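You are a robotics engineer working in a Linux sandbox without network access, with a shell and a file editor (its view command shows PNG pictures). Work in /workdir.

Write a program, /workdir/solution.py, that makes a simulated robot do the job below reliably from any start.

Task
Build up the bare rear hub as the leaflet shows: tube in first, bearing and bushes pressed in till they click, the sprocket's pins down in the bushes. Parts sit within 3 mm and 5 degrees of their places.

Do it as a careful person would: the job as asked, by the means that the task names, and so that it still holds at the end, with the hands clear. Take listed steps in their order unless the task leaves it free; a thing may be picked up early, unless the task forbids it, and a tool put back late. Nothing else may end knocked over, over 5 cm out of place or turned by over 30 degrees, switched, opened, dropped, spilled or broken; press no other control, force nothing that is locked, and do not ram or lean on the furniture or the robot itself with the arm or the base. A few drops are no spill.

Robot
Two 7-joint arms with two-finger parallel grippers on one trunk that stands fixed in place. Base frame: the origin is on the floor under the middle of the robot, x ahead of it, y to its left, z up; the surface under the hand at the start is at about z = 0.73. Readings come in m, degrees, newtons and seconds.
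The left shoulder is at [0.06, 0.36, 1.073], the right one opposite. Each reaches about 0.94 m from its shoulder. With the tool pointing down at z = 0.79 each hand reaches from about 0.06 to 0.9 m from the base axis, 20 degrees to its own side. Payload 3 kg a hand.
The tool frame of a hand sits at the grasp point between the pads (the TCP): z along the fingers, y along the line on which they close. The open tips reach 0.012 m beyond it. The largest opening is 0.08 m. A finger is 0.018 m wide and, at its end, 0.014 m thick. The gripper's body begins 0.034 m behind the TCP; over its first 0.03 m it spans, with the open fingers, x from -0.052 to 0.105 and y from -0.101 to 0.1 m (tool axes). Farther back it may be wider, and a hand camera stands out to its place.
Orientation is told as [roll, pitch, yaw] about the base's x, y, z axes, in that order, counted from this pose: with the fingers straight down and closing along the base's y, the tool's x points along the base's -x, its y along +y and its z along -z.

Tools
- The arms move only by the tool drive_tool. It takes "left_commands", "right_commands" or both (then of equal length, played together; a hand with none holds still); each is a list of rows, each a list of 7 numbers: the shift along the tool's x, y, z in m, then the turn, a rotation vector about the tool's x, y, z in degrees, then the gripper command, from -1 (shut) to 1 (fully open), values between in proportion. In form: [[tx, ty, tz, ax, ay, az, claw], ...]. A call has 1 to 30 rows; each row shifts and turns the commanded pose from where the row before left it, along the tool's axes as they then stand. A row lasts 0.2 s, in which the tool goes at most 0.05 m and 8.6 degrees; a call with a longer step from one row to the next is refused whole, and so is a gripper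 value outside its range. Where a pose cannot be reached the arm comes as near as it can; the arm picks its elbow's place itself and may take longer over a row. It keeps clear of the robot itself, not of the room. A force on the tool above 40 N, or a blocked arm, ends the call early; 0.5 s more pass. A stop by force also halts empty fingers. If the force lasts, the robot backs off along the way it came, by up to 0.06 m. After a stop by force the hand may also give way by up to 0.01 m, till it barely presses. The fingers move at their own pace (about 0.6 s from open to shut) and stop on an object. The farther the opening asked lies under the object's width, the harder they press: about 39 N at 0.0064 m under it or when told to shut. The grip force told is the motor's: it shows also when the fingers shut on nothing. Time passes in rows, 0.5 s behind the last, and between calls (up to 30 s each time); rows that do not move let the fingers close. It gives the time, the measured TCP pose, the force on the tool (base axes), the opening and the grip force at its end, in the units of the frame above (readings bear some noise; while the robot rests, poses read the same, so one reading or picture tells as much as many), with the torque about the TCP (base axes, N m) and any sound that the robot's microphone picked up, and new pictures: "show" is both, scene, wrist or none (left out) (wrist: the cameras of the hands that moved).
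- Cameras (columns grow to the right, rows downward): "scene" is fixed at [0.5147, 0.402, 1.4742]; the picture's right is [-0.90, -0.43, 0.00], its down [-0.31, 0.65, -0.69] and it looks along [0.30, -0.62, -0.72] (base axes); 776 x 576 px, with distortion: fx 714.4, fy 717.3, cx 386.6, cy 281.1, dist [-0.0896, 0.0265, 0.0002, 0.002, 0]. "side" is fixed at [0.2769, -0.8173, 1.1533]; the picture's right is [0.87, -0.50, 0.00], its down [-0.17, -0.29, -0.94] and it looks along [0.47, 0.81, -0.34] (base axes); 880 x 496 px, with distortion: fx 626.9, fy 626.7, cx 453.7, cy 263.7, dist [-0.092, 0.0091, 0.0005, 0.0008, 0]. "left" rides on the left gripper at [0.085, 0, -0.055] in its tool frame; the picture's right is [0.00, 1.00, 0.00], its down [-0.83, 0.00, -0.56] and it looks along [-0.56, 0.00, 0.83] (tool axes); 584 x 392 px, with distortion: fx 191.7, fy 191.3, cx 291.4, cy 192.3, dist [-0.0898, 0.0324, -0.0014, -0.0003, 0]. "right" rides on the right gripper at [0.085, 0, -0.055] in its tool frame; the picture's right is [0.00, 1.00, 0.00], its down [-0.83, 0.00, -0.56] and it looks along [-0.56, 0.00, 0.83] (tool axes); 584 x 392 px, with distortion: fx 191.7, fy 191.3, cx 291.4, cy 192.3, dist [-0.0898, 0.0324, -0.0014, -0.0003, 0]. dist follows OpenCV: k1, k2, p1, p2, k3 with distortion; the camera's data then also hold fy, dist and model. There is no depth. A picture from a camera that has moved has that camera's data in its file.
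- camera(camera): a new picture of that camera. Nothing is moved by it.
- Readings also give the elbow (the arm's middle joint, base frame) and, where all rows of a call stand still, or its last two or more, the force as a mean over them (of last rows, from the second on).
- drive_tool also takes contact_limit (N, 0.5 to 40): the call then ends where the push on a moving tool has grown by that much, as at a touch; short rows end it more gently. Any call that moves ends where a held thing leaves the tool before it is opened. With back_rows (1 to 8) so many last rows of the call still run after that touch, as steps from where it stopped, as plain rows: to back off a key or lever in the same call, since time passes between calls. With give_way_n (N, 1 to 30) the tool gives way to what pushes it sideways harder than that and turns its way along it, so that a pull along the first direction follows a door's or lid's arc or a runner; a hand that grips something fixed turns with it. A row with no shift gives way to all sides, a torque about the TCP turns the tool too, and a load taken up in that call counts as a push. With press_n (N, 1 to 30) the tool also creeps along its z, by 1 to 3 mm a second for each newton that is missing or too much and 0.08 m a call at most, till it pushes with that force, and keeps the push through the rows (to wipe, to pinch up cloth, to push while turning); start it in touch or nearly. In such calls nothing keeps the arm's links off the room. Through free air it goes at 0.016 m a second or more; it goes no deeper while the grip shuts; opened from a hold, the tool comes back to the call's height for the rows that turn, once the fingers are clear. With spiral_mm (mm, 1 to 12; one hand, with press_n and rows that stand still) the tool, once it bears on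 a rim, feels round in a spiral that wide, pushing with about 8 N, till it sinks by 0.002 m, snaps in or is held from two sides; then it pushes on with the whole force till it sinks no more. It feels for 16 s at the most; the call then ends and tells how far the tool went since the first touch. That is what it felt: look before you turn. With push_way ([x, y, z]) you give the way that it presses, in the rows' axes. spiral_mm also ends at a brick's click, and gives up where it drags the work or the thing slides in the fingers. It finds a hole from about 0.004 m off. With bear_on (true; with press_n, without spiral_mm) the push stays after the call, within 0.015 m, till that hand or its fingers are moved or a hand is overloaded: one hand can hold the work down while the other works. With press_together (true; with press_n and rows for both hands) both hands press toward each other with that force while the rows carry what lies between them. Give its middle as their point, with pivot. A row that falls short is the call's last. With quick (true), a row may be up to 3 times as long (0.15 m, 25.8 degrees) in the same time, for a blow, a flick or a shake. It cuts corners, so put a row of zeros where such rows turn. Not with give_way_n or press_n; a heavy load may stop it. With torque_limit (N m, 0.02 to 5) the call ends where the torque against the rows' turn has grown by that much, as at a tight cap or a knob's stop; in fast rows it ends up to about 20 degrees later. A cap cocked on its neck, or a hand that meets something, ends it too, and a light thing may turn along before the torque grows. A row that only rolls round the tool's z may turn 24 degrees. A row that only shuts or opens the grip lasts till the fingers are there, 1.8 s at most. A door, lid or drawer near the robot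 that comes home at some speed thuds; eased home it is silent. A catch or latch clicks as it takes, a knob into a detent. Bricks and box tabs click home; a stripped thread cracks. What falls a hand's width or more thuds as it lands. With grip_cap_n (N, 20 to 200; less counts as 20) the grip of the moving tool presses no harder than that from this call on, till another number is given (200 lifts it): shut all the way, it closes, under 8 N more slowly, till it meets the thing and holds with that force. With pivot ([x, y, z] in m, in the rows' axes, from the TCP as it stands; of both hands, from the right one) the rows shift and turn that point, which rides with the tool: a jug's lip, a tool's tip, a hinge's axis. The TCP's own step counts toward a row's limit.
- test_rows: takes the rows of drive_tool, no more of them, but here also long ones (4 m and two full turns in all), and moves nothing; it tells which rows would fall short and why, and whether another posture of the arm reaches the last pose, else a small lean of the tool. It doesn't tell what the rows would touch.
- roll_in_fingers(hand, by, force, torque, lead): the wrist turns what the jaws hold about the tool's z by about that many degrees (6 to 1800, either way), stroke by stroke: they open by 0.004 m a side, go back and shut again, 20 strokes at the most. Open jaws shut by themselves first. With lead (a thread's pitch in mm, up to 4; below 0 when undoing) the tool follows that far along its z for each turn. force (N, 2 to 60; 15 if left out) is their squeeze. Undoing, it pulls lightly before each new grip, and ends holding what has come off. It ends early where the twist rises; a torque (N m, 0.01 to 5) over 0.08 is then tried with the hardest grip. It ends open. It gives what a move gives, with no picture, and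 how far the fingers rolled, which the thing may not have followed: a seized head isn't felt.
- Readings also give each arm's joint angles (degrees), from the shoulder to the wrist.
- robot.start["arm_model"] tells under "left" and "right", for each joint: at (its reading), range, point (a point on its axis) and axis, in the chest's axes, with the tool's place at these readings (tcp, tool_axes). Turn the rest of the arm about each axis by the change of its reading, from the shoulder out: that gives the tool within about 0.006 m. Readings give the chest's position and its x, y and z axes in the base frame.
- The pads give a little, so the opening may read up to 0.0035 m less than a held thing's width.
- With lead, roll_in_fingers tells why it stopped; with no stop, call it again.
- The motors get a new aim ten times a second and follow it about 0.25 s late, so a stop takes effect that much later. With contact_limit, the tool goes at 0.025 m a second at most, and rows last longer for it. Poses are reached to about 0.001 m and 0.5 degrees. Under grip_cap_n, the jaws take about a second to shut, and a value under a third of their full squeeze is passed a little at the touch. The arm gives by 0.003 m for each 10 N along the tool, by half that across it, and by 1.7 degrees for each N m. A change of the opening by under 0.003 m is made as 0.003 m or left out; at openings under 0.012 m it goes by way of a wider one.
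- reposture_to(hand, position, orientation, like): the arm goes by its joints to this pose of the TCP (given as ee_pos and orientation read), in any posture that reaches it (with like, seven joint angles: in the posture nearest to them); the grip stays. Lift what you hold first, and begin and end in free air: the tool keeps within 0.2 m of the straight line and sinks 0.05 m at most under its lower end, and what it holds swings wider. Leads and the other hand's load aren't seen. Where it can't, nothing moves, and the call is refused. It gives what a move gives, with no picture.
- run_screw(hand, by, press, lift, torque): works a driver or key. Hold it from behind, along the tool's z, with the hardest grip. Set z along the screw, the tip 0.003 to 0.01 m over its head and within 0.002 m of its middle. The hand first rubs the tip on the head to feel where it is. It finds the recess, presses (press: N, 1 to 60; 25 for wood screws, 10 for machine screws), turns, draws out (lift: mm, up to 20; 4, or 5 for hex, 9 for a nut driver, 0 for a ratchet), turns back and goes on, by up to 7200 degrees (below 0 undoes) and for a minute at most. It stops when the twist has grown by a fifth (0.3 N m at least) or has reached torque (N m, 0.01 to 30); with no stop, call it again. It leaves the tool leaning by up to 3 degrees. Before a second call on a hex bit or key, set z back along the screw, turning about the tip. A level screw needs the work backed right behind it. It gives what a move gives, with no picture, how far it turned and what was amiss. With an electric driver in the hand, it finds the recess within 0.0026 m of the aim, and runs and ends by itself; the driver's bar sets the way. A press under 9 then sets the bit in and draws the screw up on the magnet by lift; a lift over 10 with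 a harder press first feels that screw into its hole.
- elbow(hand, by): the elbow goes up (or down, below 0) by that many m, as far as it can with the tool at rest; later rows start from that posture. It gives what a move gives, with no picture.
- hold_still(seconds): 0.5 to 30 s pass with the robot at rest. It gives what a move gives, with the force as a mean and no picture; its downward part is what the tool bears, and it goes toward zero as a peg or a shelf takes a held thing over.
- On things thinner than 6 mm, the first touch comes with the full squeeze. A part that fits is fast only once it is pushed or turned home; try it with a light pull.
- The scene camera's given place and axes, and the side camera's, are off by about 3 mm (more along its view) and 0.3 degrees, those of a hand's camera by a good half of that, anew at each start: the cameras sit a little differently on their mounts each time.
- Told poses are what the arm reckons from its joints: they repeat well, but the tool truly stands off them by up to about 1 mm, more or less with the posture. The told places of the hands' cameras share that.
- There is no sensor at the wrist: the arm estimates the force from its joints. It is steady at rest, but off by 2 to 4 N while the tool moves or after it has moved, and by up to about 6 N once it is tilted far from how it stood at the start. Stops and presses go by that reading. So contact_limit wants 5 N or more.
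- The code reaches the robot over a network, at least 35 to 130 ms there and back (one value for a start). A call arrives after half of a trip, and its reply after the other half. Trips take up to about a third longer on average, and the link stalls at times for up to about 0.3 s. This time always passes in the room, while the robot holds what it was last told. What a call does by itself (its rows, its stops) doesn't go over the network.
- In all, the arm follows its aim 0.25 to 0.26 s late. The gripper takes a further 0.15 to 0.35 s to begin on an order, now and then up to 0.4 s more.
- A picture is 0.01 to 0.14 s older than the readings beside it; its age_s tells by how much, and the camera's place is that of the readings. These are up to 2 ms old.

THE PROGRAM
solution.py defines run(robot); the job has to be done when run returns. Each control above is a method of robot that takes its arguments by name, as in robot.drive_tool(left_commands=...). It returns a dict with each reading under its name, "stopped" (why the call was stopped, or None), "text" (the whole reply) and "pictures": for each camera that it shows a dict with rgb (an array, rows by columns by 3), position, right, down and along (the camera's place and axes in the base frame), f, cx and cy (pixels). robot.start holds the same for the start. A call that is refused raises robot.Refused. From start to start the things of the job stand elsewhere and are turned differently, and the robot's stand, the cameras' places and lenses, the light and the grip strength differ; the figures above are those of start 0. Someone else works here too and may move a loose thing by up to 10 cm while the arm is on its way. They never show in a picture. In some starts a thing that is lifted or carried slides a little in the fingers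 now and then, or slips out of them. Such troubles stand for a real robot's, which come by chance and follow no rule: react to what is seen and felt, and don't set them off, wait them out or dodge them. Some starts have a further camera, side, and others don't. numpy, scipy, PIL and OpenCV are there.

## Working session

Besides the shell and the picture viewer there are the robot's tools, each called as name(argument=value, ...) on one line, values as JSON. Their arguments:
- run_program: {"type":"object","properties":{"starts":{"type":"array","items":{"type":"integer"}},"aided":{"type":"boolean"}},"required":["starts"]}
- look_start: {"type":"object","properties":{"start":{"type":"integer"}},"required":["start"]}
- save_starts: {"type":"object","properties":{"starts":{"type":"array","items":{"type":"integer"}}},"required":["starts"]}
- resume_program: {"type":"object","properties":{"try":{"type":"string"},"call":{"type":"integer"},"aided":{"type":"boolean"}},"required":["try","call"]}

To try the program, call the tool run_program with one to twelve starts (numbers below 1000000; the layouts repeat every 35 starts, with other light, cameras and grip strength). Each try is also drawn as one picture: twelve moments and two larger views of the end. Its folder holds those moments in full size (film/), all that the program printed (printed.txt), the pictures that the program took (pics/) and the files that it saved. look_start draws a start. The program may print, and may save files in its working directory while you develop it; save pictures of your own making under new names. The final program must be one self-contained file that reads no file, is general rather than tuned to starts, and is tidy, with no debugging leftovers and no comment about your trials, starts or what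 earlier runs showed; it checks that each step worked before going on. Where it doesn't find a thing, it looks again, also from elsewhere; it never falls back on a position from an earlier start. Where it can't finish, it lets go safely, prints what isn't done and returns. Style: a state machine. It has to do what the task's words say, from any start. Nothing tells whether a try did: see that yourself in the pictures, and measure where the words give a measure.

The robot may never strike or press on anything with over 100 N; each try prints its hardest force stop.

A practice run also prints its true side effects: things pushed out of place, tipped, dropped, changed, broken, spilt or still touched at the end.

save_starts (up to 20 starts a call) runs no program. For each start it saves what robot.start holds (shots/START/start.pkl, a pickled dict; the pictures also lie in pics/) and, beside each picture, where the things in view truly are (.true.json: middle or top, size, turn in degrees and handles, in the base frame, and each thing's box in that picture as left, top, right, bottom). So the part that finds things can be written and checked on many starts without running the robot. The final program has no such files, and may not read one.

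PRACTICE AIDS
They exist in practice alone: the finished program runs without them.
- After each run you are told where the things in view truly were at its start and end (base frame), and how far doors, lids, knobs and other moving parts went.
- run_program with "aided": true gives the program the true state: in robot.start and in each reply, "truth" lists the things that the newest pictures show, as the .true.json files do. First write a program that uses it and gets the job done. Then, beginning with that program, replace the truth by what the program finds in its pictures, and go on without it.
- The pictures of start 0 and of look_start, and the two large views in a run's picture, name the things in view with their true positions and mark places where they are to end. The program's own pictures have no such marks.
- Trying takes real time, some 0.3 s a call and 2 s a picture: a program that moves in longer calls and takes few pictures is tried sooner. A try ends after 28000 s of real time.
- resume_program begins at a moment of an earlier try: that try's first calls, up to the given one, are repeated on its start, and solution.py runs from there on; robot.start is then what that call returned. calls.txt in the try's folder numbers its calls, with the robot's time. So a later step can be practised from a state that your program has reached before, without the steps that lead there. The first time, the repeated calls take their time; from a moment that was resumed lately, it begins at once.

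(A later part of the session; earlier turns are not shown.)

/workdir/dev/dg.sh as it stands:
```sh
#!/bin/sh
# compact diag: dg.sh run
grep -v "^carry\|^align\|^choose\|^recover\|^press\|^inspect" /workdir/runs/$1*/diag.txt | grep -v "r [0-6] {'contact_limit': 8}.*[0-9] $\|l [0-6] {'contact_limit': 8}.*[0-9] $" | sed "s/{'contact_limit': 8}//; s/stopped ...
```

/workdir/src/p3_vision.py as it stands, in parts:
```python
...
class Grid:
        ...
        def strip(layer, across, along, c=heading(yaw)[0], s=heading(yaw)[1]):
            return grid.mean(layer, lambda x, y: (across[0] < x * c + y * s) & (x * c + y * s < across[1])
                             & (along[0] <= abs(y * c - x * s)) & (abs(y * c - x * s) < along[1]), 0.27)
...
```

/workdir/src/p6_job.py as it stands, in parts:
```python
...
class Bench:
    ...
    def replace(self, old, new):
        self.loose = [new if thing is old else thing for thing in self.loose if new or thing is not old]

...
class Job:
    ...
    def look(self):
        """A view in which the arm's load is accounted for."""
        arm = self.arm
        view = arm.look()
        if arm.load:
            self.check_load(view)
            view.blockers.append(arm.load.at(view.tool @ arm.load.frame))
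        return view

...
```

```bash
cd /workdir && ls runs | tail -20; cat dev/vis.py; sh dev/dg.sh 011_start5 | cut -c1-200
```

```text
008_start7
008_start8
008_start9
009_start22
010_start1
010_start2
010_start3
010_start4
010_start5
010_start6
011_start0
011_start1
011_start10
011_start11
011_start12
011_start20
011_start5
011_start7
011_start8
011_start9
import sys,glob,pickle,time,types,os; sys.path.insert(0,'/workdir/dev')
os.environ['OMP_NUM_THREADS']='1'
exec(''.join(open(f).read() for f in sorted(glob.glob('/workdir/src/p[1-3]*.py'))))
np.set_printoptions(precision=1,suppress=True,linewidth=200)
def views_of(run,sel=None,mounts=None):
    L=pickle.load(open(run+'/log.pkl','rb')); V=[]; hands={h:types.SimpleNamespace(gap=.08,mount_error=shifted(),name=h) for h in HANDS}
    for k,(n,kw,r) in enumerate(L):
        if not isinstance(r,dict): continue
        for h in HANDS:
            if h+'_finger_gap' in r: hands[h].gap=r[h+'_finger_gap']
            if k and h in r.get('pictures',{}) and (sel is None or k in sel):
                v=View(r['pictures'][h],(mounts or {}).get(h,shifted()),hands[h].gap); v.rgb=r['pictures'][h]['rgb']; v.k=k; v.hand=h; v.truth=r.get('truth'); V.append(v)
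    return V,L
def draw(v,things,sc=2,crop=None,others=()):
    im=cv2.resize(v.rgb[:,:,::-1],None,fx=sc,fy=sc,interpolation=cv2.INTER_CUBIC)
    for t in things:
        for p in v.contours(t,others)[1]: cv2.circle(im,tuple(((p+.5)*sc-.5).round().astype(int).tolist()),1 if sc>2 else 0,(0,0,255) if sc>2 else (0,255,255),-1)
    if crop is not None:
        c=np.clip((v.project(things[0].middle)).astype(int),crop,v.size-crop)*sc; im=im[c[1]-crop*sc:c[1]+crop*sc,c[0]-crop*sc:c[0]+crop*sc]
    cv2.putText(im,str(v.k),(3,14),0,.5,(0,255,0)); return im
def tile(ims,n,f='dev/t.png'):
    ims=list(ims)
    while len(ims)%n: ims.append(ims[0]*0)
    cv2.imwrite(f,np.vstack([np.hstack(ims[k:k+n]) for k in range(0,len(ims),n)]))
NAME={'hub':'hub','tube':'tube','sprocket':'sprocket','collar':'collar','bearing':'bearing','bush':'bush','block':'block','leaflet':'leaflet'}
def terr(t,tr):
    c=[np.array(x['centre']) for x in tr if x['name'].split()[-1]==t.kind.name]
    if not c: return None
    return min(((t.middle-x)*1000 for x in c),key=norm)
import json
def pview(f,hand,gap=.08):
    d=json.load(open(f+'.json')); d['rgb']=cv2.imread(f+'.png')[:,:,::-1].copy(); v=View(d,hand.mount_error,gap); v.rgb=d['rgb']; v.k=os.path.basename(f)[:3]; return v
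def radii(t,V,others=()):
    out=[]
    for i,p in enumerate(t.shape):
        if p.ink is None: continue
        sh=[p]+[Prism(*q.recipe[:3],None,*q.recipe[4:]) for q in t.shape if q is not p and q.solid]; tt=t._replace(shape=sh); d=[];n=0
        for v in V:
            pts,uv,nn,ok=v.edges(tt,2,others); n+=len(ok)
            if len(ok): w=tt.frame.to_world(pts); d+=list((((uv-v.project(w))*nn).sum(1)*v.frame.to_local(w)[:,2]/v.focal[0]*1000)[ok])
        if d: out.append('r%.1f/z%d:%+.2f~%.2f(%d%%)'%(np.linalg.norm((p.recipe[0][0]+p.recipe[0][1])/2),p.recipe[2],np.median(d),np.median(abs(d-np.median(d)))*1.5,100*len(d)/n))
    return ' '.join(out)
KINDS={k.name:k for k in (HUB,SPROCKET,TUBE,BEARING,BUSH,COLLAR,BLOCK,LEAFLET)}
class Run:
    def __init__(s,name):
        s.d=glob.glob(f'/workdir/runs/{name}*')[0]; s.L=pickle.load(open(s.d+'/log.pkl','rb')); s.S=pickle.load(open(s.d+'/snaps.pkl','rb'))
        s.F=dict(zip([k for k,x in enumerate(s.L) if k and x[2].get('pictures')],sorted((f for f in glob.glob(s.d+'/pics/*.png') if '/000_' not in f),key=lambda f:int(os.path.basename(f).split('_')[0]))))
    def snap(s,k,before=False):
        i=next((i for i,x in enumerate(s.S) if x[1]>=k),len(s.S)-1); return s.S[i-before]
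    def view(s,k,raw=False):
        r=s.L[k][2]; h=next(iter(r['pictures'])); p=dict(r['pictures'][h]); p['rgb']=cv2.imread(s.F[k])[:,:,::-1].copy()
        gap=next(x[2][h+'_finger_gap'] for x in s.L[k::-1] if h+'_finger_gap' in x[2]); m,dz,_=s.snap(k,True)[3][h]
        v=View(p,shifted() if raw else Frame(*m),gap,0 if raw else dz); v.rgb=p['rgb']; v.k=k; v.hand=h; v.truth=r.get('truth'); return v
    def things(s,k,kind=None,before=False):
        sn=s.snap(k,before); T=[KINDS[n].at(Frame(p,R)) for n,p,R in sn[2]]
        T=[t._replace(shape=t.shape+[p.placed(SEATS[i].place) for i in sn[4] for p in SEATS[i].kind.shape]) if t.kind is HUB else t for t in T]
        return [t for t in T if kind in (None,t.kind)]
    def load(s,k,h,before=False):
        n,p,R=s.snap(k,before)[3][h][2]; return KINDS[n].at(Frame(p,R))
def zoom(v,things,at=None,half=40,sc=5,others=(),gain=1.0):
    c=np.clip(v.project(things[0].middle if at is None else at).astype(int),half,v.size-half)
    im=v.rgb[c[1]-half:c[1]+half,c[0]-half:c[0]+half,::-1]; im=(255*(im/255.)**(1/gain)).astype(np.uint8)
    im=cv2.resize(im,None,fx=sc,fy=sc,interpolation=cv2.INTER_CUBIC)
    for t in things:
        for p in v.contours(t,others)[1]: cv2.circle(im,tuple(((p-c+half+.5)*sc-.5).round().astype(int).tolist()),1,(0,0,255),-1)
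    cv2.putText(im,str(v.k),(3,14),0,.5,(0,255,0)); return im
def resid(sets):
    acc={}
    for t,V,others in sets:
        for i,p in enumerate(t.shape):
            if p.ink is None: continue
            sh=[p]+[Prism(*q.recipe[:3],None,*q.recipe[4:]) for q in t.shape if q is not p and q.solid]; tt=t._replace(shape=sh)
            r=np.linalg.norm((p.recipe[0][0]+p.recipe[0][1])/2)
            for v in V:
                pts,uv,nn,ok=v.edges(tt,2,others)
                if not len(ok): continue
                w=tt.frame.to_world(pts); d=((uv-v.project(w))*nn).sum(1)*v.frame.to_local(w)[:,2]/v.focal[0]*1000
                zs=p.corners[:,2]; 
                for z,x,o in zip(pts[:,2],d,ok):
                    g='' if not p.solid else 'lo' if z<zs.min()+1e-4 else 'hi' if z>zs.max()-1e-4 else 'side'
                    acc.setdefault('r%.2f/z%.1f%s'%(r,p.recipe[2],g),[]).append(x if o else np.nan)
    for k,d in acc.items():
        d=np.array(d); m=np.nanmedian(d); print('  ',k,'%+.2f~%.2f %d%% n%d'%(m,np.nanmedian(abs(d-m))*1.5,100*np.isfinite(d).mean(),len(d)))
begin #0 t0 
 #3 reposture_to [-6.3, -25.3, 0.4, 149.5, 0.1, 55.7, -186.0]
survey #3 t9 
 lea[891. -49. 863.] hub[781. -48. 774.] spr[ 629. -218. 749.] blo[ 780. -218. 737.] bea[623. -82. 735.] bus[621. -16. 744.] col[ 777. -299. 742.] tub[853. 61. 751.] bus[690. 132. 744.] bus[754. 125. 
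calibrate #13 t124 left
 #21 fit calibrate hub q0.94 err[0.3 1. 1.6] tilt0
approach #21 t157 left tube [853.2 61.4 751. ] c19.6 y-210 t25 [ 0. 0. 39.]
 #24 relocate tube q0.34 [865.6 62.8 738.5] err[ 15.6 2.8 -12.5] tilt0
 !! Setback('the tube is out of reach')
survey #25 t164 left
 #30 reposture_to [38.8, 13.1, -3.6, 114.0, -17.2, 37.6, -132.5]
 #33 reposture_to [-6.5, -25.7, 0.8, 149.5, 0.5, 56.3, -185.9]
 #37 reposture_to [38.9, 13.3, -3.6, 113.9, -17.6, 38.0, -132.2]
 #40 reposture_to [-6.3, -25.5, 0.2, 150.1, 0.6, 55.1, -186.4]
 lea[891. -49. 863.] hub[781. -49. 774.] spr[ 628. -218. 749.] blo[ 776. -219. 737.] bea[623. -83. 735.] tub[852. 60. 751.] bus[621. -18. 744.] bus[845. 154. 744.] bus[753. 122. 744.] bus[689. 130. 74
approach #40 t226 left tube [852.1 60.4 751. ] c18.1 y-165 t25 [ 0. 0. 39.]
 #42 relocate tube q0.37 [850.4 60.8 751. ] err[ 0.4 0.8 -0. ] tilt0
grasp #42 t247 left tube [850.4 60.8 751. ] c15.5 y-165 t25 [ 0. 0. 39.]
 #45 relocate tube q0.54 [850.4 60.6 751. ] err[ 0.4 0.6 -0. ] tilt0
 #47 l 12 [850.6 60.4 770.5] F [-0.6, 0.4, 0.3] g 0.0409 
 #49 fit grasp tube q0.59 err[-1. 0.9 0. ] tilt0 load [-17. -0.1 34.7] up25.0
 #52 fit cl tube q0.72 err[-0.6 1. -0.9] tilt0 load [-17. -0.1 34.7] up25.0
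 #52 fit cl tube q0.73 err[-0.5 0.9 -0.9] tilt0 load [-16.8 -0.1 34.8] up24.7
 #52 hub q0.89 [780.1 -48.9 774. ] err[ 0.1 1.1 -0. ] tilt0
 #55 fit cl tube q0.49 err[ 0.2 1. -0.7] tilt0 load [-17. -0.1 34.7] up25.0
 #55 fit cl tube q0.55 err[2.6 0.2 0.9] tilt0 load [-12.4 0.1 34.9] up20.4
 #55 hub q0.92 [780.1 -49. 774. ] err[0.1 1. 0. ] tilt0
insert #55 t273 left reach16.0 y-195 t25
 #59 l 18 [780.5 -50. 835.1] F [-0.7, 1.5, -0.2] g 0.0161 
 INS tube depth 16.0/16.0 off [0.3 0.5] 
 #60 fit cl tube q0.68 err[0.1 0.9 0. ] tilt0 load [-17. -0. 34.6] up25.0
 #60 fit cl tube q0.70 err[-0.4 1. -0.2] tilt0 load [-17.8 0. 34.5] up25.9
 #64 hub q0.86 [780.3 -49. 774. ] err[0.3 1. 0. ] tilt0
 #64 fit find_in_seat tube q0.64 err[0.3 1. 0. ] tilt0
approach #64 t291 left bearing [622.9 -82.7 735. ] c2.0 y-150 t20 [ 0. 0. 81.]
 #67 relocate bearing q0.91 [621.6 -83.7 735. ] err[ 0.6 1.3 -0. ] tilt0
grasp #67 t300 left bearing [621.6 -83.7 735. ] c2.0 y-150 t20 [ 0. 0. 81.]
 #70 relocate bearing q0.91 [621.5 -83.7 735. ] err[0.5 1.3 0. ] tilt0
 #72 l 12 [621.8 -84.2 751.5] F [-0.2, -0.3, -0.1] g 0.0559 
 #74 fit grasp bearing q0.78 err[ 0.5 0.3 -0. ] tilt0 load [-7.4 -0.2 18.7] up19.9
 #77 fit cl bearing q0.66 err[-0. 1.2 -0.2] tilt0 load [-7.4 -0.1 18.6] up19.9
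 #77 fit cl bearing q0.67 err[-0. 1.1 -0.1] tilt0 load [-7.4 -0. 18.6] up20.1
 #77 hub q0.91 [780. -48.9 774. ] err[0. 1.1 0. ] tilt0
 #80 fit cl bearing q0.64 err[0.5 1.6 0.6] tilt0 load [-7.4 -0.1 18.6] up19.9
 #80 fit cl bearing q0.67 err[0.4 1.5 0.7] tilt0 load [-7.5 -0. 18.5] up20.7
 #80 hub q0.91 [780.1 -48.9 774. ] err[ 0.1 1.1 -0. ] tilt0
insert #80 t321 left reach4.8 y-210 t20
 #84 l 7 [780. -49.7 834.5] F [0.5, 0.0, -0.2] g 0.0304 
 INS bearing depth 5.0/4.8 off [-0.1 -0.2] 
 #85 fit cl bearing q0.72 err[-0.3 1.1 0.3] tilt0 load [-7.4 -0.1 18.6] up19.9
 #85 fit cl bearing q0.74 err[-0.5 1.2 0.1] tilt0 load [-7.8 -0. 18.7] up20.9
 #89 hub q0.93 [780.3 -48.9 774. ] err[ 0.3 1.1 -0. ] tilt0
 #89 fit find_in_seat bearing q0.84 err[-0.8 1.8 -1. ] tilt0
 #94 l 8 {'press_n': 30} [783.2 -51.5 835.6] F [-1.7, 0.0, 30.7] g 0.0 heard: snap
 #99 hub q0.92 [780.1 -48.8 773.9] err[ 0.1 1.2 -0.1] tilt0
 #99 fit find_in_seat bearing q0.81 err[0.1 1.2 0.2] tilt0
approach #99 t353 left bush [752. 122.7 744. ] c6.5 y-180 t10 [ 0. 40. 40.]
 #102 relocate bush q0.80 [752.4 122.3 744. ] err[0.4 1.3 0. ] tilt0
grasp #102 t361 left bush [752.4 122.3 744. ] c6.5 y-180 t10 [ 0. 40. 40.]
 #105 relocate bush q0.89 [752.3 122.4 744. ] err[0.3 1.4 0. ] tilt0
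 #107 l 12 [752.3 120.6 757. ] F [-0.7, 0.3, -0.1] g 0.0469 
 #109 fit grasp bush q0.79 err[-0.1 0.3 -0. ] tilt0 load [-5.2 -0.1 25. ] up9.8
 #112 fit cl bush q0.81 err[0.4 1.4 0.2] tilt0 load [-5.2 -0.1 25. ] up9.8
 #112 fit cl bush q0.83 err[ 0.2 1.6 -0. ] tilt0 load [-5.6 -0.1 25.1] up10.3
 #112 hub q0.77 [780. -49.1 774.1] err[-0. 0.9 0.1] tilt0
 #115 fit cl bush q0.80 err[-0.3 1.3 -0.4] tilt0 load [-5.2 -0.1 25. ] up9.8
 #115 fit cl bush q0.81 err[-0.5 1.4 -0.6] tilt0 load [-5.5 -0.1 25.1] up10.2
 #115 hub q0.77 [780. -48.9 774.2] err[-0. 1.1 0.2] tilt0
insert #115 t385 left reach11.2 y-225 t10
 #119 l 14 [751.7 -21.9 805.8] F [-1.1, 0.6, 0.1] g 0.0232 
 INS bush depth 12.0/11.2 off [-0.4 -0.2] 
 #120 fit cl bush q0.76 err[ 0.3 1.1 -0.1] tilt0 load [-5.2 -0. 25. ] up9.8
 #120 fit cl bush q0.78 err[-0.3 1.7 -0.7] tilt0 load [-6.3 -0. 25.4] up10.6
 #124 hub q0.86 [779.9 -49. 774. ] err[-0.1 1. -0. ] tilt0
 #124 fit find_in_seat bush q0.79 err[ 0.7 1.3 -0.5] tilt0
 #129 l 8 {'press_n': 30} [754.8 -18. 812.4] F [-2.3, 3.9, 31.4] g 0.0 heard: snap
 #134 hub q0.87 [779.6 -48.8 774. ] err[0.6 1.2 0. ] tilt0
 #134 fit find_in_seat bush q0.79 err[1.4 1.5 1.3] tilt0
calibrate #135 t425 right
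 #143 fit calibrate hub q0.81 err[1. 0.6 0.7] tilt0
approach #143 t441 right bush [619.4 -18.5 744. ] c10.1 y150 t15 [ -0. -40. 40.]
 #147 relocate bush q0.80 [619.8 -19. 744. ] err[0.8 0. 0. ] tilt0
grasp #147 t450 right bush [619.8 -19. 744. ] c6.2 y150 t15 [ -0. -40. 40.]
 #150 relocate bush q0.87 [619.9 -19.2 743.9] err[ 0.9 -0.2 -0.1] tilt0
 #152 r 12 [618.2 -18.5 756.6] F [-0.1, 1.4, 0.2] g 0.0481 
 #154 fit grasp bush q0.79 err[ 0.5 0.9 -0. ] tilt0 load [-6. -0.1 25.4] up15.0
 #157 fit cl bush q0.77 err[ 0.2 0.5 -0.4] tilt0 load [-6. -0.1 25.4] up15.0
 #157 fit cl bush q0.80 err[-0.1 0.7 -0.7] tilt0 load [-6.6 -0.1 25.6] up15.6
 #157 hub q0.81 [780.3 -49.4 774. ] err[ 1.3 0.6 -0. ] tilt0
 #160 fit cl bush q0.71 err[ 0.8 -0.1 -0.7] tilt0 load [-5.9 -0.1 25.5] up15.0
 #160 fit cl bush q0.73 err[ 0.8 -0.1 -0.6] tilt0 load [-6. -0.1 25.4] up15.8
 #160 hub q0.78 [780.2 -49.5 774. ] err[ 1.2 0.5 -0. ] tilt0
insert #160 t471 right reach11.3 y135 t15
 #164 r 13 [807.3 -76.8 807.7] F [-1.0, 1.3, -0.3] g 0.0228 
 INS bush depth 10.0/11.3 off [-0. -0.] 
 #165 fit cl bush q0.68 err[ 0.9 -0.1 -0.1] tilt0 load [-5.9 -0.1 25.5] up15.0
 #165 fit cl bush q0.72 err[ 0.4 0.4 -0.5] tilt0 load [-7.1 -0.1 25.7] up16.8
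 #169 hub q0.83 [780.1 -49.4 774. ] err[ 1.1 0.6 -0. ] tilt0
 #169 fit find_in_seat bush q0.75 err[1.4 0.2 1.5] tilt0
 #174 r 8 {'press_n': 30} [810.4 -79.9 812.9] F [-0.1, -1.2, 30.7] g 0.0 heard: snap
 #179 hub q0.86 [779.5 -49.4 774. ] err[0.5 0.6 0. ] tilt0
 #179 fit find_in_seat bush q0.77 err[1.6 0.2 0.7] tilt0
approach #179 t506 right bush [688.5 129.8 744. ] c8.1 y210 t20 [40. 0. 40.]
 #182 relocate bush q0.78 [688.6 129. 744. ] err[0.6 0. 0. ] tilt0
grasp #182 t513 right bush [688.6 129. 744. ] c8.1 y210 t20 [40. 0. 40.]
 #185 relocate bush q0.85 [688.6 129. 744. ] err[ 0.6 -0. -0. ] tilt0
 #187 r 12 [687.3 128.4 757.4] F [0.1, 0.6, -0.4] g 0.0474 
 #189 fit grasp bush q0.76 err[ 0.5 -0.1 -0. ] tilt0 load [-8.3 -0.2 25.5] up20.0
 #192 fit cl bush q0.13 err[-0.1 0.6 7.1] tilt1 load [-8.4 -0.2 25.4] up20.0
 #192 fit cl bush q0.19 err[1.5 1.7 8.1] tilt1 load [-4.3 -0.3 25.8] up12.0
 #192 hub q0.83 [779.7 -49.6 774. ] err[0.7 0.4 0. ] tilt0
 #195 fit cl bush q0.10 err[ 2.5 1.9 10.3] tilt6 load [-4.3 -0.4 25.8] up12.0
 #195 fit cl bush q0.21 err[ 0.8 0.7 10.5] tilt6 load [-5.5 -0.2 25.3] up8.7
 #195 hub q0.82 [779.7 -49.7 774.3] err[0.7 0.3 0.3] tilt0
insert #195 t536 right reach11.6 y210 t12
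 #199 r 19 [810.1 -19.6 823.7] F [0.8, 0.6, 0.8] g 0.0223 stop 10 
 #200 r 2 {'press_n': 10, 'spiral_mm': 3} [808.9 -18.6 815.6] F [-0.9, 0.4, 0.6] g 0.0223 stop 2 it sank and bears again, or is held fro
 INS bush depth 1.9/11.6 off [ 3. -1.7] SPIRAL
 #201 fit cl bush q0.09 err[7.7 4.9 5.1] tilt51 load [-5.6 -0.2 25.2] up8.7
 #201 fit cl bush q0.19 err[7.5 4.9 5.5] tilt51 load [-5.6 -0.4 24.8] up8.1
 #204 fit cl bush q0.17 err[8. 4.2 5.1] tilt56 load [-5.6 -0.4 24.8] up8.1
 #204 fit cl bush q0.17 err[8. 4.2 5.1] tilt56 load [-5.5 -0.3 24.8] up8.0
 #204 hub q0.81 [769.6 -54.2 774. ] err[ 0.6 -0.2 -0. ] tilt0
 #209 fit cl bush q0.09 err[8.6 5. 1.4] tilt76 load [-5.5 -0.4 24.9] up8.1
 #209 fit cl bush q0.18 err[9.3 5.5 1. ] tilt76 load [-5.8 -0.4 25.2] up12.5
 #209 hub q0.57 [769.6 -54.2 774. ] err[ 8.6 4.8 -0. ] tilt0
 !! Setback('the hub is not where it was')
survey #210 t589 right
 #218 fit cl bush q0.07 err[11. 1.1 3.2] tilt64 load [-5.8 -0.4 25.2] up12.5
 #218 fit cl bush q0.08 err[10.7 1.1 4.6] tilt64 load [-6.6 -0.4 23.5] up16.6
 #220 fit cl bush q0.10 err[10.9 0.9 3.5] tilt64 load [-5.8 -0.4 25.2] up12.5
 #220 fit cl bush q0.08 err[10.5 0.9 5.7] tilt64 load [-6.8 -0.4 22.7] up17.9
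 lea[889. -49. 865.] hub[762. -59. 774.] spr[ 628. -219. 749.] blo[ 776. -220. 737.] col[ 773. -299. 742.] bus[844. 154. 744.]
 #223 fit cl bush q0.08 err[10.2 3. 3.1] tilt68 load [-5.9 -0.4 25.2] up12.5
 #223 fit cl bush q0.11 err[9.8 2.9 4.6] tilt68 load [-7. -0.4 23.4] up16.9
 #223 hub q0.82 [761.8 -58.9 774.1] err[0.8 0.1 0.1] tilt0
 #226 fit cl bush q0.09 err[8.4 5.7 3.6] tilt70 load [-7. -0.4 23.4] up16.9
 #226 fit cl bush q0.16 err[9.7 6.4 4.6] tilt70 load [-5.3 -0.4 22.8] up17.1
 #226 hub q0.60 [761.8 -58.9 774.1] err[4.8 2.1 0.1] tilt0
 !! Setback('the hub is not where it was')
survey #227 t675 right
 #232 reposture_to [28.6, 14.0, -3.4, 113.5, -13.1, 35.0, -144.9]
 #236 reposture_to [3.8, 5.2, 4.0, 126.7, -6.2, 28.3, -167.4]
 #237 fit cl bush q0.08 err[11.2 0.3 6.4] tilt62 load [-5.3 -0.4 22.8] up17.1
 #237 fit cl bush q0.11 err[10.7 0.3 6.9] tilt62 load [-6.1 -0.4 22. ] up19.3
 #239 fit cl bush q0.08 err[10.9 0.1 6.6] tilt62 load [-6.1 -0.4 22. ] up19.3
 #239 fit cl bush q0.12 err[7.5 0. 7.4] tilt62 load [-11.6 -0.4 18.9] up31.2
 lea[889. -50. 864.] hub[757. -61. 774.] spr[ 628. -219. 749.] blo[ 776. -219. 737.] col[ 773. -299. 742.] bus[844. 154. 744.]
 #242 fit cl bush q0.13 err[4.4 2.9 9. ] tilt49 load [-11.6 -0.3 18.9] up31.2
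 #242 fit cl bush q0.12 err[4.3 2.8 9.4] tilt49 load [-11.1 -0.4 18.7] up29.3
 #242 hub q0.83 [757. -61.6 774. ] err[1. 0.4 0. ] tilt0
 #245 fit cl bush q0.04 err[4.9 2.7 9.4] tilt49 load [-11.6 -0.3 18.9] up31.2
 #245 fit cl bush q0.17 err[6. 3.5 5.8] tilt49 load [-10.3 -0.5 23.7] up22.1
 #245 hub q0.79 [756.9 -61.7 774.1] err[0.9 0.3 0.1] tilt0
insert #245 t747 right reach6.3 y210 t31
 #249 r 13 [728.4 -90.4 821.3] F [-0.1, 1.2, 1.1] g 0.0223 stop 10 
 #250 r 2 {'press_n': 10, 'spiral_mm': 3} [729. -90.9 814.4] F [-0.5, -5.1, 9.1] g 0.0223 
 INS bush depth 2.7/6.3 off [4.2 0.6] SPIRAL
 #251 fit cl bush q0.01 err[6.8 4.3 2.3] tilt65 load [-10.3 -0.5 23.7] up22.1
 #251 fit cl bush q0.10 err[7.6 4.9 1.5] tilt65 load [-9.6 -0.5 25. ] up21.1
set_down #253 t783 right
 #256 r 17 {'contact_limit': 6} [666.5 77.9 757.9] F [-1.5, 0.0, 2.7] g 0.0223 
survey #258 t795 right
 #260 reposture_to [-6.1, -25.2, 0.1, 149.5, 0.2, 56.0, -186.2]
 #269 reposture_to [38.5, 13.2, -3.3, 114.0, -17.2, 37.7, -132.3]
 #272 reposture_to [-6.4, -25.5, 0.5, 149.5, 0.0, 55.8, -185.7]
 lea[891. -48. 863.] hub[755. -71. 774.] spr[ 628. -219. 749.] blo[ 776. -220. 737.] bus[844. 154. 744.] bus[661. 78. 742.] col[ 773. -299. 742.]
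approach #272 t839 left bush [844.1 153.8 744. ] c13.6 y-180 t20 [40. 0. 40.]
 #275 relocate bush q0.77 [843.4 153.7 744. ] err[0.4 0.7 0. ] tilt0
grasp #275 t856 left bush [843.4 153.7 744. ] c11.6 y-180 t20 [40. 0. 40.]
 #278 relocate bush q0.86 [843.4 153.8 744. ] err[ 0.4 0.8 -0. ] tilt0
 #280 l 12 [842.3 152.5 760.1] F [0.3, -0.2, 0.6] g 0.0474 
 #282 fit grasp bush q0.71 err[ 0.1 1.4 -0. ] tilt0 load [-9.3 0. 26.9] up20.1
 #285 fit cl bush q0.76 err[-0.3 0.9 -0.2] tilt0 load [-9.4 -0. 26.9] up20.1
 #285 fit cl bush q0.79 err[-0.7 0.8 -0.7] tilt0 load [-10.1 -0. 27.1] up20.6
 #285 hub q0.84 [754.7 -70.3 774. ] err[-0.3 0.7 0. ] tilt0
 #288 fit cl bush q0.64 err[ 0.2 1. -0.2] tilt0 load [-9.3 -0. 26.9] up20.1
 #288 fit cl bush q0.66 err[-0.2 0.9 -0.6] tilt0 load [-10.1 -0.1 27.1] up20.9
 #288 hub q0.83 [754.6 -70.4 774.2] err[-0.4 0.6 0.2] tilt0
insert #288 t877 left reach12.1 y-165 t20
 #292 l 15 [785.9 -47.2 810.7] F [-1.1, -2.5, 2.3] g 0.0228 
 #293 l 2 {'press_n': 10, 'spiral_mm': 3} [782.5 -49. 804.6] F [4.9, -3.7, 7.4] g 0.0225 
 INS bush depth 16.3/12.1 off [-3.7 1.2] SPIRAL
 #294 fit cl bush q0.68 err[ 0.5 1.1 -0.4] tilt0 load [-9.3 -0.1 26.9] up20.1
 #294 fit cl bush q0.70 err[ 0.2 1. -0.7] tilt0 load [-9.9 -0.1 27. ] up20.9
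 #298 hub q0.85 [750.5 -70.2 774. ] err[0.5 0.8 0. ] tilt0
 #298 fit find_in_seat bush q0.81 err[0.7 1.1 1.7] tilt0
 #303 l 8 {'press_n': 30} [786.4 -47.6 812.5] F [-1.6, 2.5, 30.6] g 0.0 heard: snap
 #307 hub q0.84 [750.3 -69.9 774. ] err[ 0.3 1.1 -0. ] tilt0
 #307 fit find_in_seat bush q0.78 err[1.4 1.5 1.7] tilt0
approach #307 t939 left bush [661.5 78.5 742. ] c39.1 y1 t-30 [-40. 0. 40.]
 #310 elbow [55.0, 30.8, -30.0, 121.8, -12.2, 5.3, 44.7]
 #311 relocate bush q0.76 [660.1 78.5 742. ] err[-0.9 0.5 -0. ] tilt90
grasp #311 t946 left bush [660.1 78.5 742. ] c39.1 y1 t-30 [-40. 0. 40.]
 #314 relocate bush q0.71 [660.3 78.2 742. ] err[-0.7 0.2 -0. ] tilt90
 #316 l 12 [650.4 77.5 747.7] F [-0.2, 0.1, 0.9] g 0.0497 
 #318 fit grasp bush q0.42 err[-0.2 0.8 -0.1] tilt90 load [ 6. -0.1 2.3] up-120.0
 #321 fit cl bush q0.56 err[-1.4 0.6 -1.5] tilt180 load [-18.3 -0.1 16.2] up60.0
 #321 fit cl bush q0.57 err[-1.1 0.7 -0.8] tilt180 load [-17.4 -0. 16.4] up58.3
 #321 hub q0.82 [749.2 -70.8 773.9] err[-0.8 0.2 -0.1] tilt0
 #324 fit cl bush q0.57 err[-1.2 0.1 -1.2] tilt180 load [-18.3 -0.1 16.2] up60.0
 #324 fit cl bush q0.59 err[-1. 0.2 -0.3] tilt180 load [-17.3 -0.1 16.3] up58.7
 #324 hub q0.84 [749.3 -70.7 773.8] err[-0.7 0.3 -0.2] tilt0
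insert #324 t974 left reach9.3 y-150 t60
 #328 l 13 [711.6 -96.9 812.2] F [0.5, 0.3, 0.0] g 0.0225 stop 13 
 #329 l 2 {'press_n': 10, 'spiral_mm': 3} [708.8 -98. 803.6] F [7.0, 2.8, 7.2] g 0.0225 
 INS bush depth 12.3/9.3 off [-2.7 0.1] SPIRAL
 #330 fit cl bush q0.57 err[-0.5 0. -1.6] tilt179 load [-18.3 -0.1 16.3] up60.0
 #330 fit cl bush q0.58 err[-0.4 0. -1. ] tilt179 load [-17.6 -0. 16.2] up59.2
 #335 hub q0.90 [750.4 -74.5 774. ] err[0.4 1.5 0. ] tilt0
 #335 fit find_in_seat bush q0.78 err[1.1 1.6 1.5] tilt180
 #340 l 8 {'press_n': 30} [716.5 -92. 812.6] F [1.8, 1.8, 30.9] g 0.0 heard: snap
 #345 hub q0.89 [750. -74.7 774. ] err[0. 1.3 0. ] tilt0
 #345 fit find_in_seat bush q0.78 err[-0.3 1.4 -0.2] tilt180
approach #346 t1039 right sprocket [ 628.1 -218.9 749. ] c6.4 y107 t15 [ 0. 0. 52.]
 #349 relocate sprocket q0.87 [ 628.5 -219.3 748.9] err[ 0.5 0.7 -0.1] tilt0
grasp #349 t1044 right sprocket [ 628.5 -219.3 748.9] c4.4 y107 t15 [ 0. 0. 52.]
 #352 relocate sprocket q0.91 [ 628.5 -219.4 748.9] err[ 0.5 0.6 -0.1] tilt0
 #354 r 12 [ 627.6 -218.5 773.8] F [0.7, 1.8, 0.5] g 0.08 
 #356 fit grasp sprocket q0.85 err[1.3 0.3 0.2] tilt0 load [-10.5 -0. 42. ] up15.1
 #358 r 10 {} [648.8 -42.9 919.8] F [0.6, 0.5, 1.2] g 0.0129 stop 9 the held thing left the tool; the comma
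 !! Setback('the sprocket slipped out of the fingers')
give_up #358 t1060 right
end t1060 calls 359 sim 790.8
```

```bash
cd /workdir && cat > dev/dg.py <<'E'
#!/usr/bin/env python
# dg.py run [from to] : compact diag; without a range only the lines round troubles
import sys,glob,re
f=glob.glob(f'/workdir/runs/{sys.argv[1]}/diag.txt')[0]; L=[]
for l in open(f):
    l=re.sub(r"\{'contact_limit': \d+\}",'',l); l=l.replace('stopped in row','stop').replace('relocate_hub hub','hub').replace('check_load','cl')
    l=re.sub(r'\((left|right) hand\): ','',l); l=re.sub(r'the force on the tool changed.*','',l); l=re.sub(r' +',' ',l).strip()
    if re.match(r'(carry|align|choose|recover|press|inspect) ',l) or 'reposture' in l: continue
    if re.match(r"#\d+ [lr] [0-6] \[.* g [\d.]+$",l): continue
    m=re.search(r'#(\d+)',l); L.append((int(m.group(1)) if m else L[-1][0] if L else 0,l))
if len(sys.argv)>3: keep=[i for i,(k,l) in enumerate(L) if int(sys.argv[2])<=k<=int(sys.argv[3])]
else:
    n=int(sys.argv[2]) if len(sys.argv)>2 else 2
    keep=sorted({j for i,(k,l) in enumerate(L) if l.startswith(('!!','Traceback','end','set_down')) or 'SPIRAL' in l for j in range(max(0,i-n),i+1)})
for i in keep: print(L[i][1][:190])
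E
for s in 0 1 20 8 11; do echo "== $s"; python dev/dg.py 011_start$s 2; done
```

```text
== 0
#66 l 12 [848.8 7.4 750. ] F [1.7, -1.0, 0.1] g 0.0561
#68 fit grasp bearing q0.67 err[ 0. -0.5 -0. ] tilt0 load [-11. 0.8 15.9] up35.2
set_down #69 t277 left
#102 fit grasp bearing q0.76 err[-0.6 0. 0. ] tilt0 load [-4.3 -0.1 18.5] up15.1
#103 r 10 {} [697.9 64.7 804.2] F [-0.4, -0.4, 0.0] g 0.0102 stop 4 the held thing left the tool; the comma
!! Setback('the bearing slipped out of the fingers')
#125 fit grasp bearing q0.75 err[-0.7 -1. 0. ] tilt0 load [-4.1 0.1 18.5] up15.0
#126 r 10 {} [697.4 63.6 820.2] F [-2.3, 0.3, 1.6] g 0.0 stop 5 the held thing left the tool; the comma
!! Setback('the bearing slipped out of the fingers')
#373 fit find_in_seat collar q0.66 err[-0.8 -0.6 -0.7] tilt0
finish #373 t881 right
end t883 calls 375 sim 683.2
== 1
grasp #85 t307 left bush [621.8 159.4 744. ] c4.4 y-120 t15 [-40. 0. 40.]
#88 relocate bush q0.36 [621.8 159.4 744. ] err[22.8 54.4 0. ] tilt0
!! Setback('the bush is not where it was')
#259 fit cl sprocket q0.87 err[0.3 0.3 0.4] tilt0 load [-14.5 0.3 40.7] up19.8
#259 hub q0.83 [785.1 48.9 774. ] err[ 0.1 0.9 -0. ] tilt0
!! Setback('the hub is not where it was')
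#312 fit find_in_seat collar q0.74 err[ 0.6 0.9 -0.4] tilt0
finish #312 t798 left
end t801 calls 314 sim 559.2
== 20
#43 l 20 [692.6 90.6 846.7] F [-0.8, 0.0, -0.7] g 0.016 stop 10
#44 l 2 {'press_n': 10, 'spiral_mm': 3} [690.5 88.9 832. ] F [5.5, 0.2, 6.4] g 0.016
INS tube depth 17.0/16.7 off [-0.8 2.5] SPIRAL
#265 fit grasp collar q0.68 err[-0.1 0.9 -1. ] tilt0 load [-6.9 0.1 24.7] up15.1
#267 l 10 {} [649.2 -43.2 879.5] F [-0.2, 1.1, -0.2] g 0.0 stop 4 the held thing left the tool; the comman heard: thud
!! Setback('the collar slipped out of the fingers')
#308 fit find_in_seat collar q0.80 err[ 0.3 0.8 -0.8] tilt0
finish #308 t777 left
end t779 calls 310 sim 557.6
== 8
grasp #51 t212 right bearing [846.3 -3.3 735. ] c17.5 y165 t40 [ 0. 0. 81.]
#54 relocate bearing q0.47 [846.3 -3.3 735. ] err[-34.7 -49.3 -0. ] tilt0
!! Setback('the bearing is not where it was')
lea[ 942. -149. 862.] hub[ 832. -177. 774.] spr[ 705. -354. 749.] blo[ 825. -322. 737.] bea[883. 47. 735.] col[ 693. -212. 742.] bus[622. -47. 744.] bus[622. 9. 744.] bus[677. -89. 744.] bus
calibrate #68 t263 left
!! ValueError('need at least one array to concatenate')
Traceback (most recent call last):
ValueError: need at least one array to concatenate

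end t263 calls 69 sim 141.8
== 11
#46 hub q0.91 [787.2 -81.9 773.9] err[-0.8 0.1 -0.1] tilt0
#46 fit find_in_seat tube q0.27 err[-0.8 -0.9 -0.3] tilt0
!! Setback('the tube is not in its seat')
survey #46 t239 left
!! Setback('the tube is not in sight')
lea[888. -49. 865.] hub[788. -81. 774.] spr[ 599. -159. 749.] blo[ 776. -219. 737.] bea[676. 135. 735.] col[623. -9. 742.] bus[798. 54. 744.] bus[686. 47. 744.] bus[582. 172. 744.] bus[673. 
survey #62 t290 right
!! Setback('the tube is not in sight')
approach #82 t397 left tube [705.3 273.5 738.2] c43.2 y-180 t-25 [ 0. 0. 39.]
#85 relocate tube q0.23 [694.7 271.9 738.2] err[-93.3 353.9 -51.8] tilt0
!! Setback('the tube is not where it was')
survey #86 t412 left
!! Setback('the tube is not in sight')
lea[888. -49. 864.] hub[788. -81. 774.] spr[ 599. -159. 749.] blo[ 775. -219. 737.] bea[676. 135. 735.] bus[798. 54. 744.] col[623. -9. 742.] bus[686. 47. 744.] bus[582. 171. 744.] bus[673. 
survey #97 t456 right
!! Setback('the tube is not in sight')
lea[887. -49. 865.] hub[789. -81. 774.] spr[ 599. -159. 749.] blo[ 776. -219. 737.] bea[677. 135. 735.] col[624. -9. 742.] bus[799. 54. 744.] bus[686. 48. 744.] bus[582. 171. 744.] bus[672. 
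give_up #107 t506 right
end t506 calls 108 sim 285.5
```

```bash
cd /workdir && ls runs/011_start5 runs/011_start5/film; grep -h "left the tool" runs/01*/diag.txt | cut -c1-110
```

```text
runs/011_start5:
calls.txt
diag.txt
film
film.png
log.pkl
pics
printed.txt
snaps.pkl
solution.py

runs/011_start5/film:
00_0s.png
01_23s.png
02_75s.png
03_102s.png
04_162s.png
05_204s.png
06_255s.png
07_318s.png
08_407s.png
09_520s.png
10_665s.png
11_791s.png
    #103 r 10 {} [697.9  64.7 804.2] F [-0.4, -0.4, 0.0] g 0.0102 stopped in row 4 (right hand): the held thin
    #126 r 10 {} [697.4  63.6 820.2] F [-2.3, 0.3, 1.6] g 0.0 stopped in row 5 (right hand): the held thing le
    #267 l 10 {} [649.2 -43.2 879.5] F [-0.2, 1.1, -0.2] g 0.0 stopped in row 4 (left hand): the held thing le
    #358 r 10 {} [648.8 -42.9 919.8] F [0.6, 0.5, 1.2] g 0.0129 stopped in row 9 (right hand): the held thing 
```

View /workdir/runs/011_start5/film/11_791s.png

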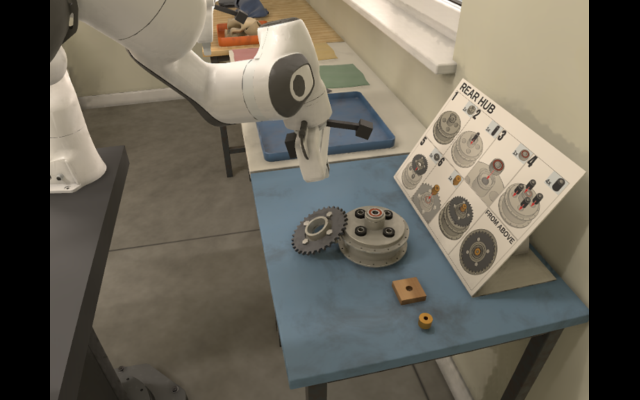

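```bash
cd /workdir && python dev/dg.py 011_start0 60 150 | grep -v "cl bear\|hub q" ; python dev/dg.py 011_start1 255 262;  python dev/dg.py 011_start12 1 | head -20
```

```text
#61 relocate bearing q0.89 [849.6 7.6 735. ] err[ 0.6 -0.4 -0. ] tilt0
grasp #61 t265 left bearing [849.6 7.6 735. ] c14.5 y-210 t35 None
#64 relocate bearing q0.86 [849.4 7.4 735. ] err[ 0.4 -0.6 -0. ] tilt0
#66 l 12 [848.8 7.4 750. ] F [1.7, -1.0, 0.1] g 0.0561
#68 fit grasp bearing q0.67 err[ 0. -0.5 -0. ] tilt0 load [-11. 0.8 15.9] up35.2
set_down #69 t277 left
#72 l 17 [699. 64.8 749.7] F [0.0, -1.1, 6.1] g 0.0304
survey #74 t293 left
lea[ 942. -150. 863.] hub[ 834. -131. 774.] spr[ 683. -327. 749.] blo[ 827. -321. 737.] bea[699. 65. 735.] bus[ 695. -198. 744.] bus[709. -7. 744.] bus[ 687. -135. 744.] col[ 629. -167. 742.
approach #92 t356 right bearing [699.2 65.2 735. ] c1.2 y195 t15 [ 0. 0. 81.]
#95 relocate bearing q0.89 [698.7 64.9 735. ] err[-0.3 -0.1 -0. ] tilt0
grasp #95 t373 right bearing [698.7 64.9 735. ] c1.2 y195 t15 [ 0. 0. 81.]
#98 relocate bearing q0.89 [698.6 64.7 735.1] err[-0.4 -0.3 0.1] tilt0
#100 r 12 [697.4 64.5 748.7] F [0.4, -0.1, -0.3] g 0.0561
#102 fit grasp bearing q0.76 err[-0.6 0. 0. ] tilt0 load [-4.3 -0.1 18.5] up15.1
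#103 r 10 {} [697.9 64.7 804.2] F [-0.4, -0.4, 0.0] g 0.0102 stop 4 the held thing left the tool; the comma
!! Setback('the bearing slipped out of the fingers')
survey #104 t387 right
lea[ 940. -151. 864.] hub[ 833. -131. 774.] spr[ 682. -327. 749.] blo[ 826. -320. 737.] bea[699. 64. 735.] bus[ 694. -199. 744.] col[ 628. -167. 742.] bus[ 687. -136. 744.] bus[709. -8. 744.
approach #115 t425 right bearing [698.9 63.9 735. ] c1.2 y195 t15 [ 0. 0. 81.]
#118 relocate bearing q0.89 [698.7 63.9 735. ] err[-0.3 -0.1 -0. ] tilt0
grasp #118 t438 right bearing [698.7 63.9 735. ] c1.2 y195 t15 [ 0. 0. 81.]
#121 relocate bearing q0.87 [698.5 63.9 735.1] err[-0.5 -0.1 0.1] tilt0
#123 r 12 [697.9 63.2 748.8] F [-0.6, -0.8, 1.3] g 0.0558
#125 fit grasp bearing q0.75 err[-0.7 -1. 0. ] tilt0 load [-4.1 0.1 18.5] up15.0
#126 r 10 {} [697.4 63.6 820.2] F [-2.3, 0.3, 1.6] g 0.0 stop 5 the held thing left the tool; the comma
!! Setback('the bearing slipped out of the fingers')
survey #127 t451 right
lea[ 941. -151. 863.] hub[ 833. -131. 774.] spr[ 683. -327. 749.] blo[ 827. -320. 737.] bea[701. 56. 735.] bus[ 695. -199. 744.] bus[ 687. -135. 744.] col[ 629. -167. 742.] bus[639. -76. 744
approach #138 t488 right bearing [700.9 55.7 735. ] c1.5 y150 t15 [ 0. 0. 81.]
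#141 relocate bearing q0.89 [700.6 55.7 735. ] err[ 0.6 -0.3 -0. ] tilt0
grasp #141 t501 right bearing [700.6 55.7 735. ] c1.5 y150 t15 [ 0. 0. 81.]
#144 relocate bearing q0.85 [700.3 55.6 735.1] err[ 0.3 -0.4 0.1] tilt0
#146 r 12 [700.2 55.9 748.2] F [0.4, -0.5, 1.3] g 0.0561
#148 fit grasp bearing q0.82 err[ 0. -0.6 -0. ] tilt0 load [-4.9 0.1 17.5] up15.2
#256 fit cl sprocket q0.81 err[-0.2 0.2 0.2] tilt0 load [-14.7 0.2 40.9] up19.7
#256 fit cl sprocket q0.82 err[-0.2 0.2 0.2] tilt0 load [-14.7 0.2 40.8] up19.9
#256 hub q0.84 [785.1 48.9 774. ] err[ 0.1 0.9 -0. ] tilt0
#259 fit cl sprocket q0.87 err[0.2 0.3 0.2] tilt0 load [-14.6 0.3 40.8] up19.7
#259 fit cl sprocket q0.87 err[0.3 0.3 0.4] tilt0 load [-14.5 0.3 40.7] up19.8
#259 hub q0.83 [785.1 48.9 774. ] err[ 0.1 0.9 -0. ] tilt0
!! Setback('the hub is not where it was')
survey #260 t664 left
#102 r 2 {'press_n': 10, 'spiral_mm': 3} [785.5 -64.9 803.9] F [0.7, -1.3, 3.5] g 0.023 stop 2 it sank and bears again, or is held fro
INS bush depth 14.7/12.5 off [-0.5 0.4] SPIRAL
#187 r 2 {'press_n': 10, 'spiral_mm': 3} [842.8 -70.6 804.5] F [5.9, 2.9, 9.8] g 0.0224
INS bush depth 15.6/13.0 off [0.9 2.4] SPIRAL
#251 hub q0.86 [818.6 -39.1 774. ] err[ 0.6 -1.1 0. ] tilt0
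!! Setback('the hub is not where it was')
#270 hub q0.86 [818.7 -39. 774. ] err[ 0.7 -1. -0. ] tilt0
!! Setback('the hub is not where it was')
#287 hub q0.86 [818.4 -39. 774. ] err[ 0.4 -1. -0. ] tilt0
!! Setback('the hub is not where it was')
#304 hub q0.86 [818.4 -39. 773.9] err[ 0.4 -1. -0.1] tilt0
!! Setback('the hub is not where it was')
#322 hub q0.86 [818.6 -39.2 774. ] err[ 0.6 -1.2 0. ] tilt0
!! Setback('the hub is not where it was')
#339 hub q0.86 [818.5 -39.3 774. ] err[ 0.5 -1.3 -0. ] tilt0
!! Setback('the hub is not where it was')
give_up #339 t973 right
end t973 calls 340 sim 669.9
```

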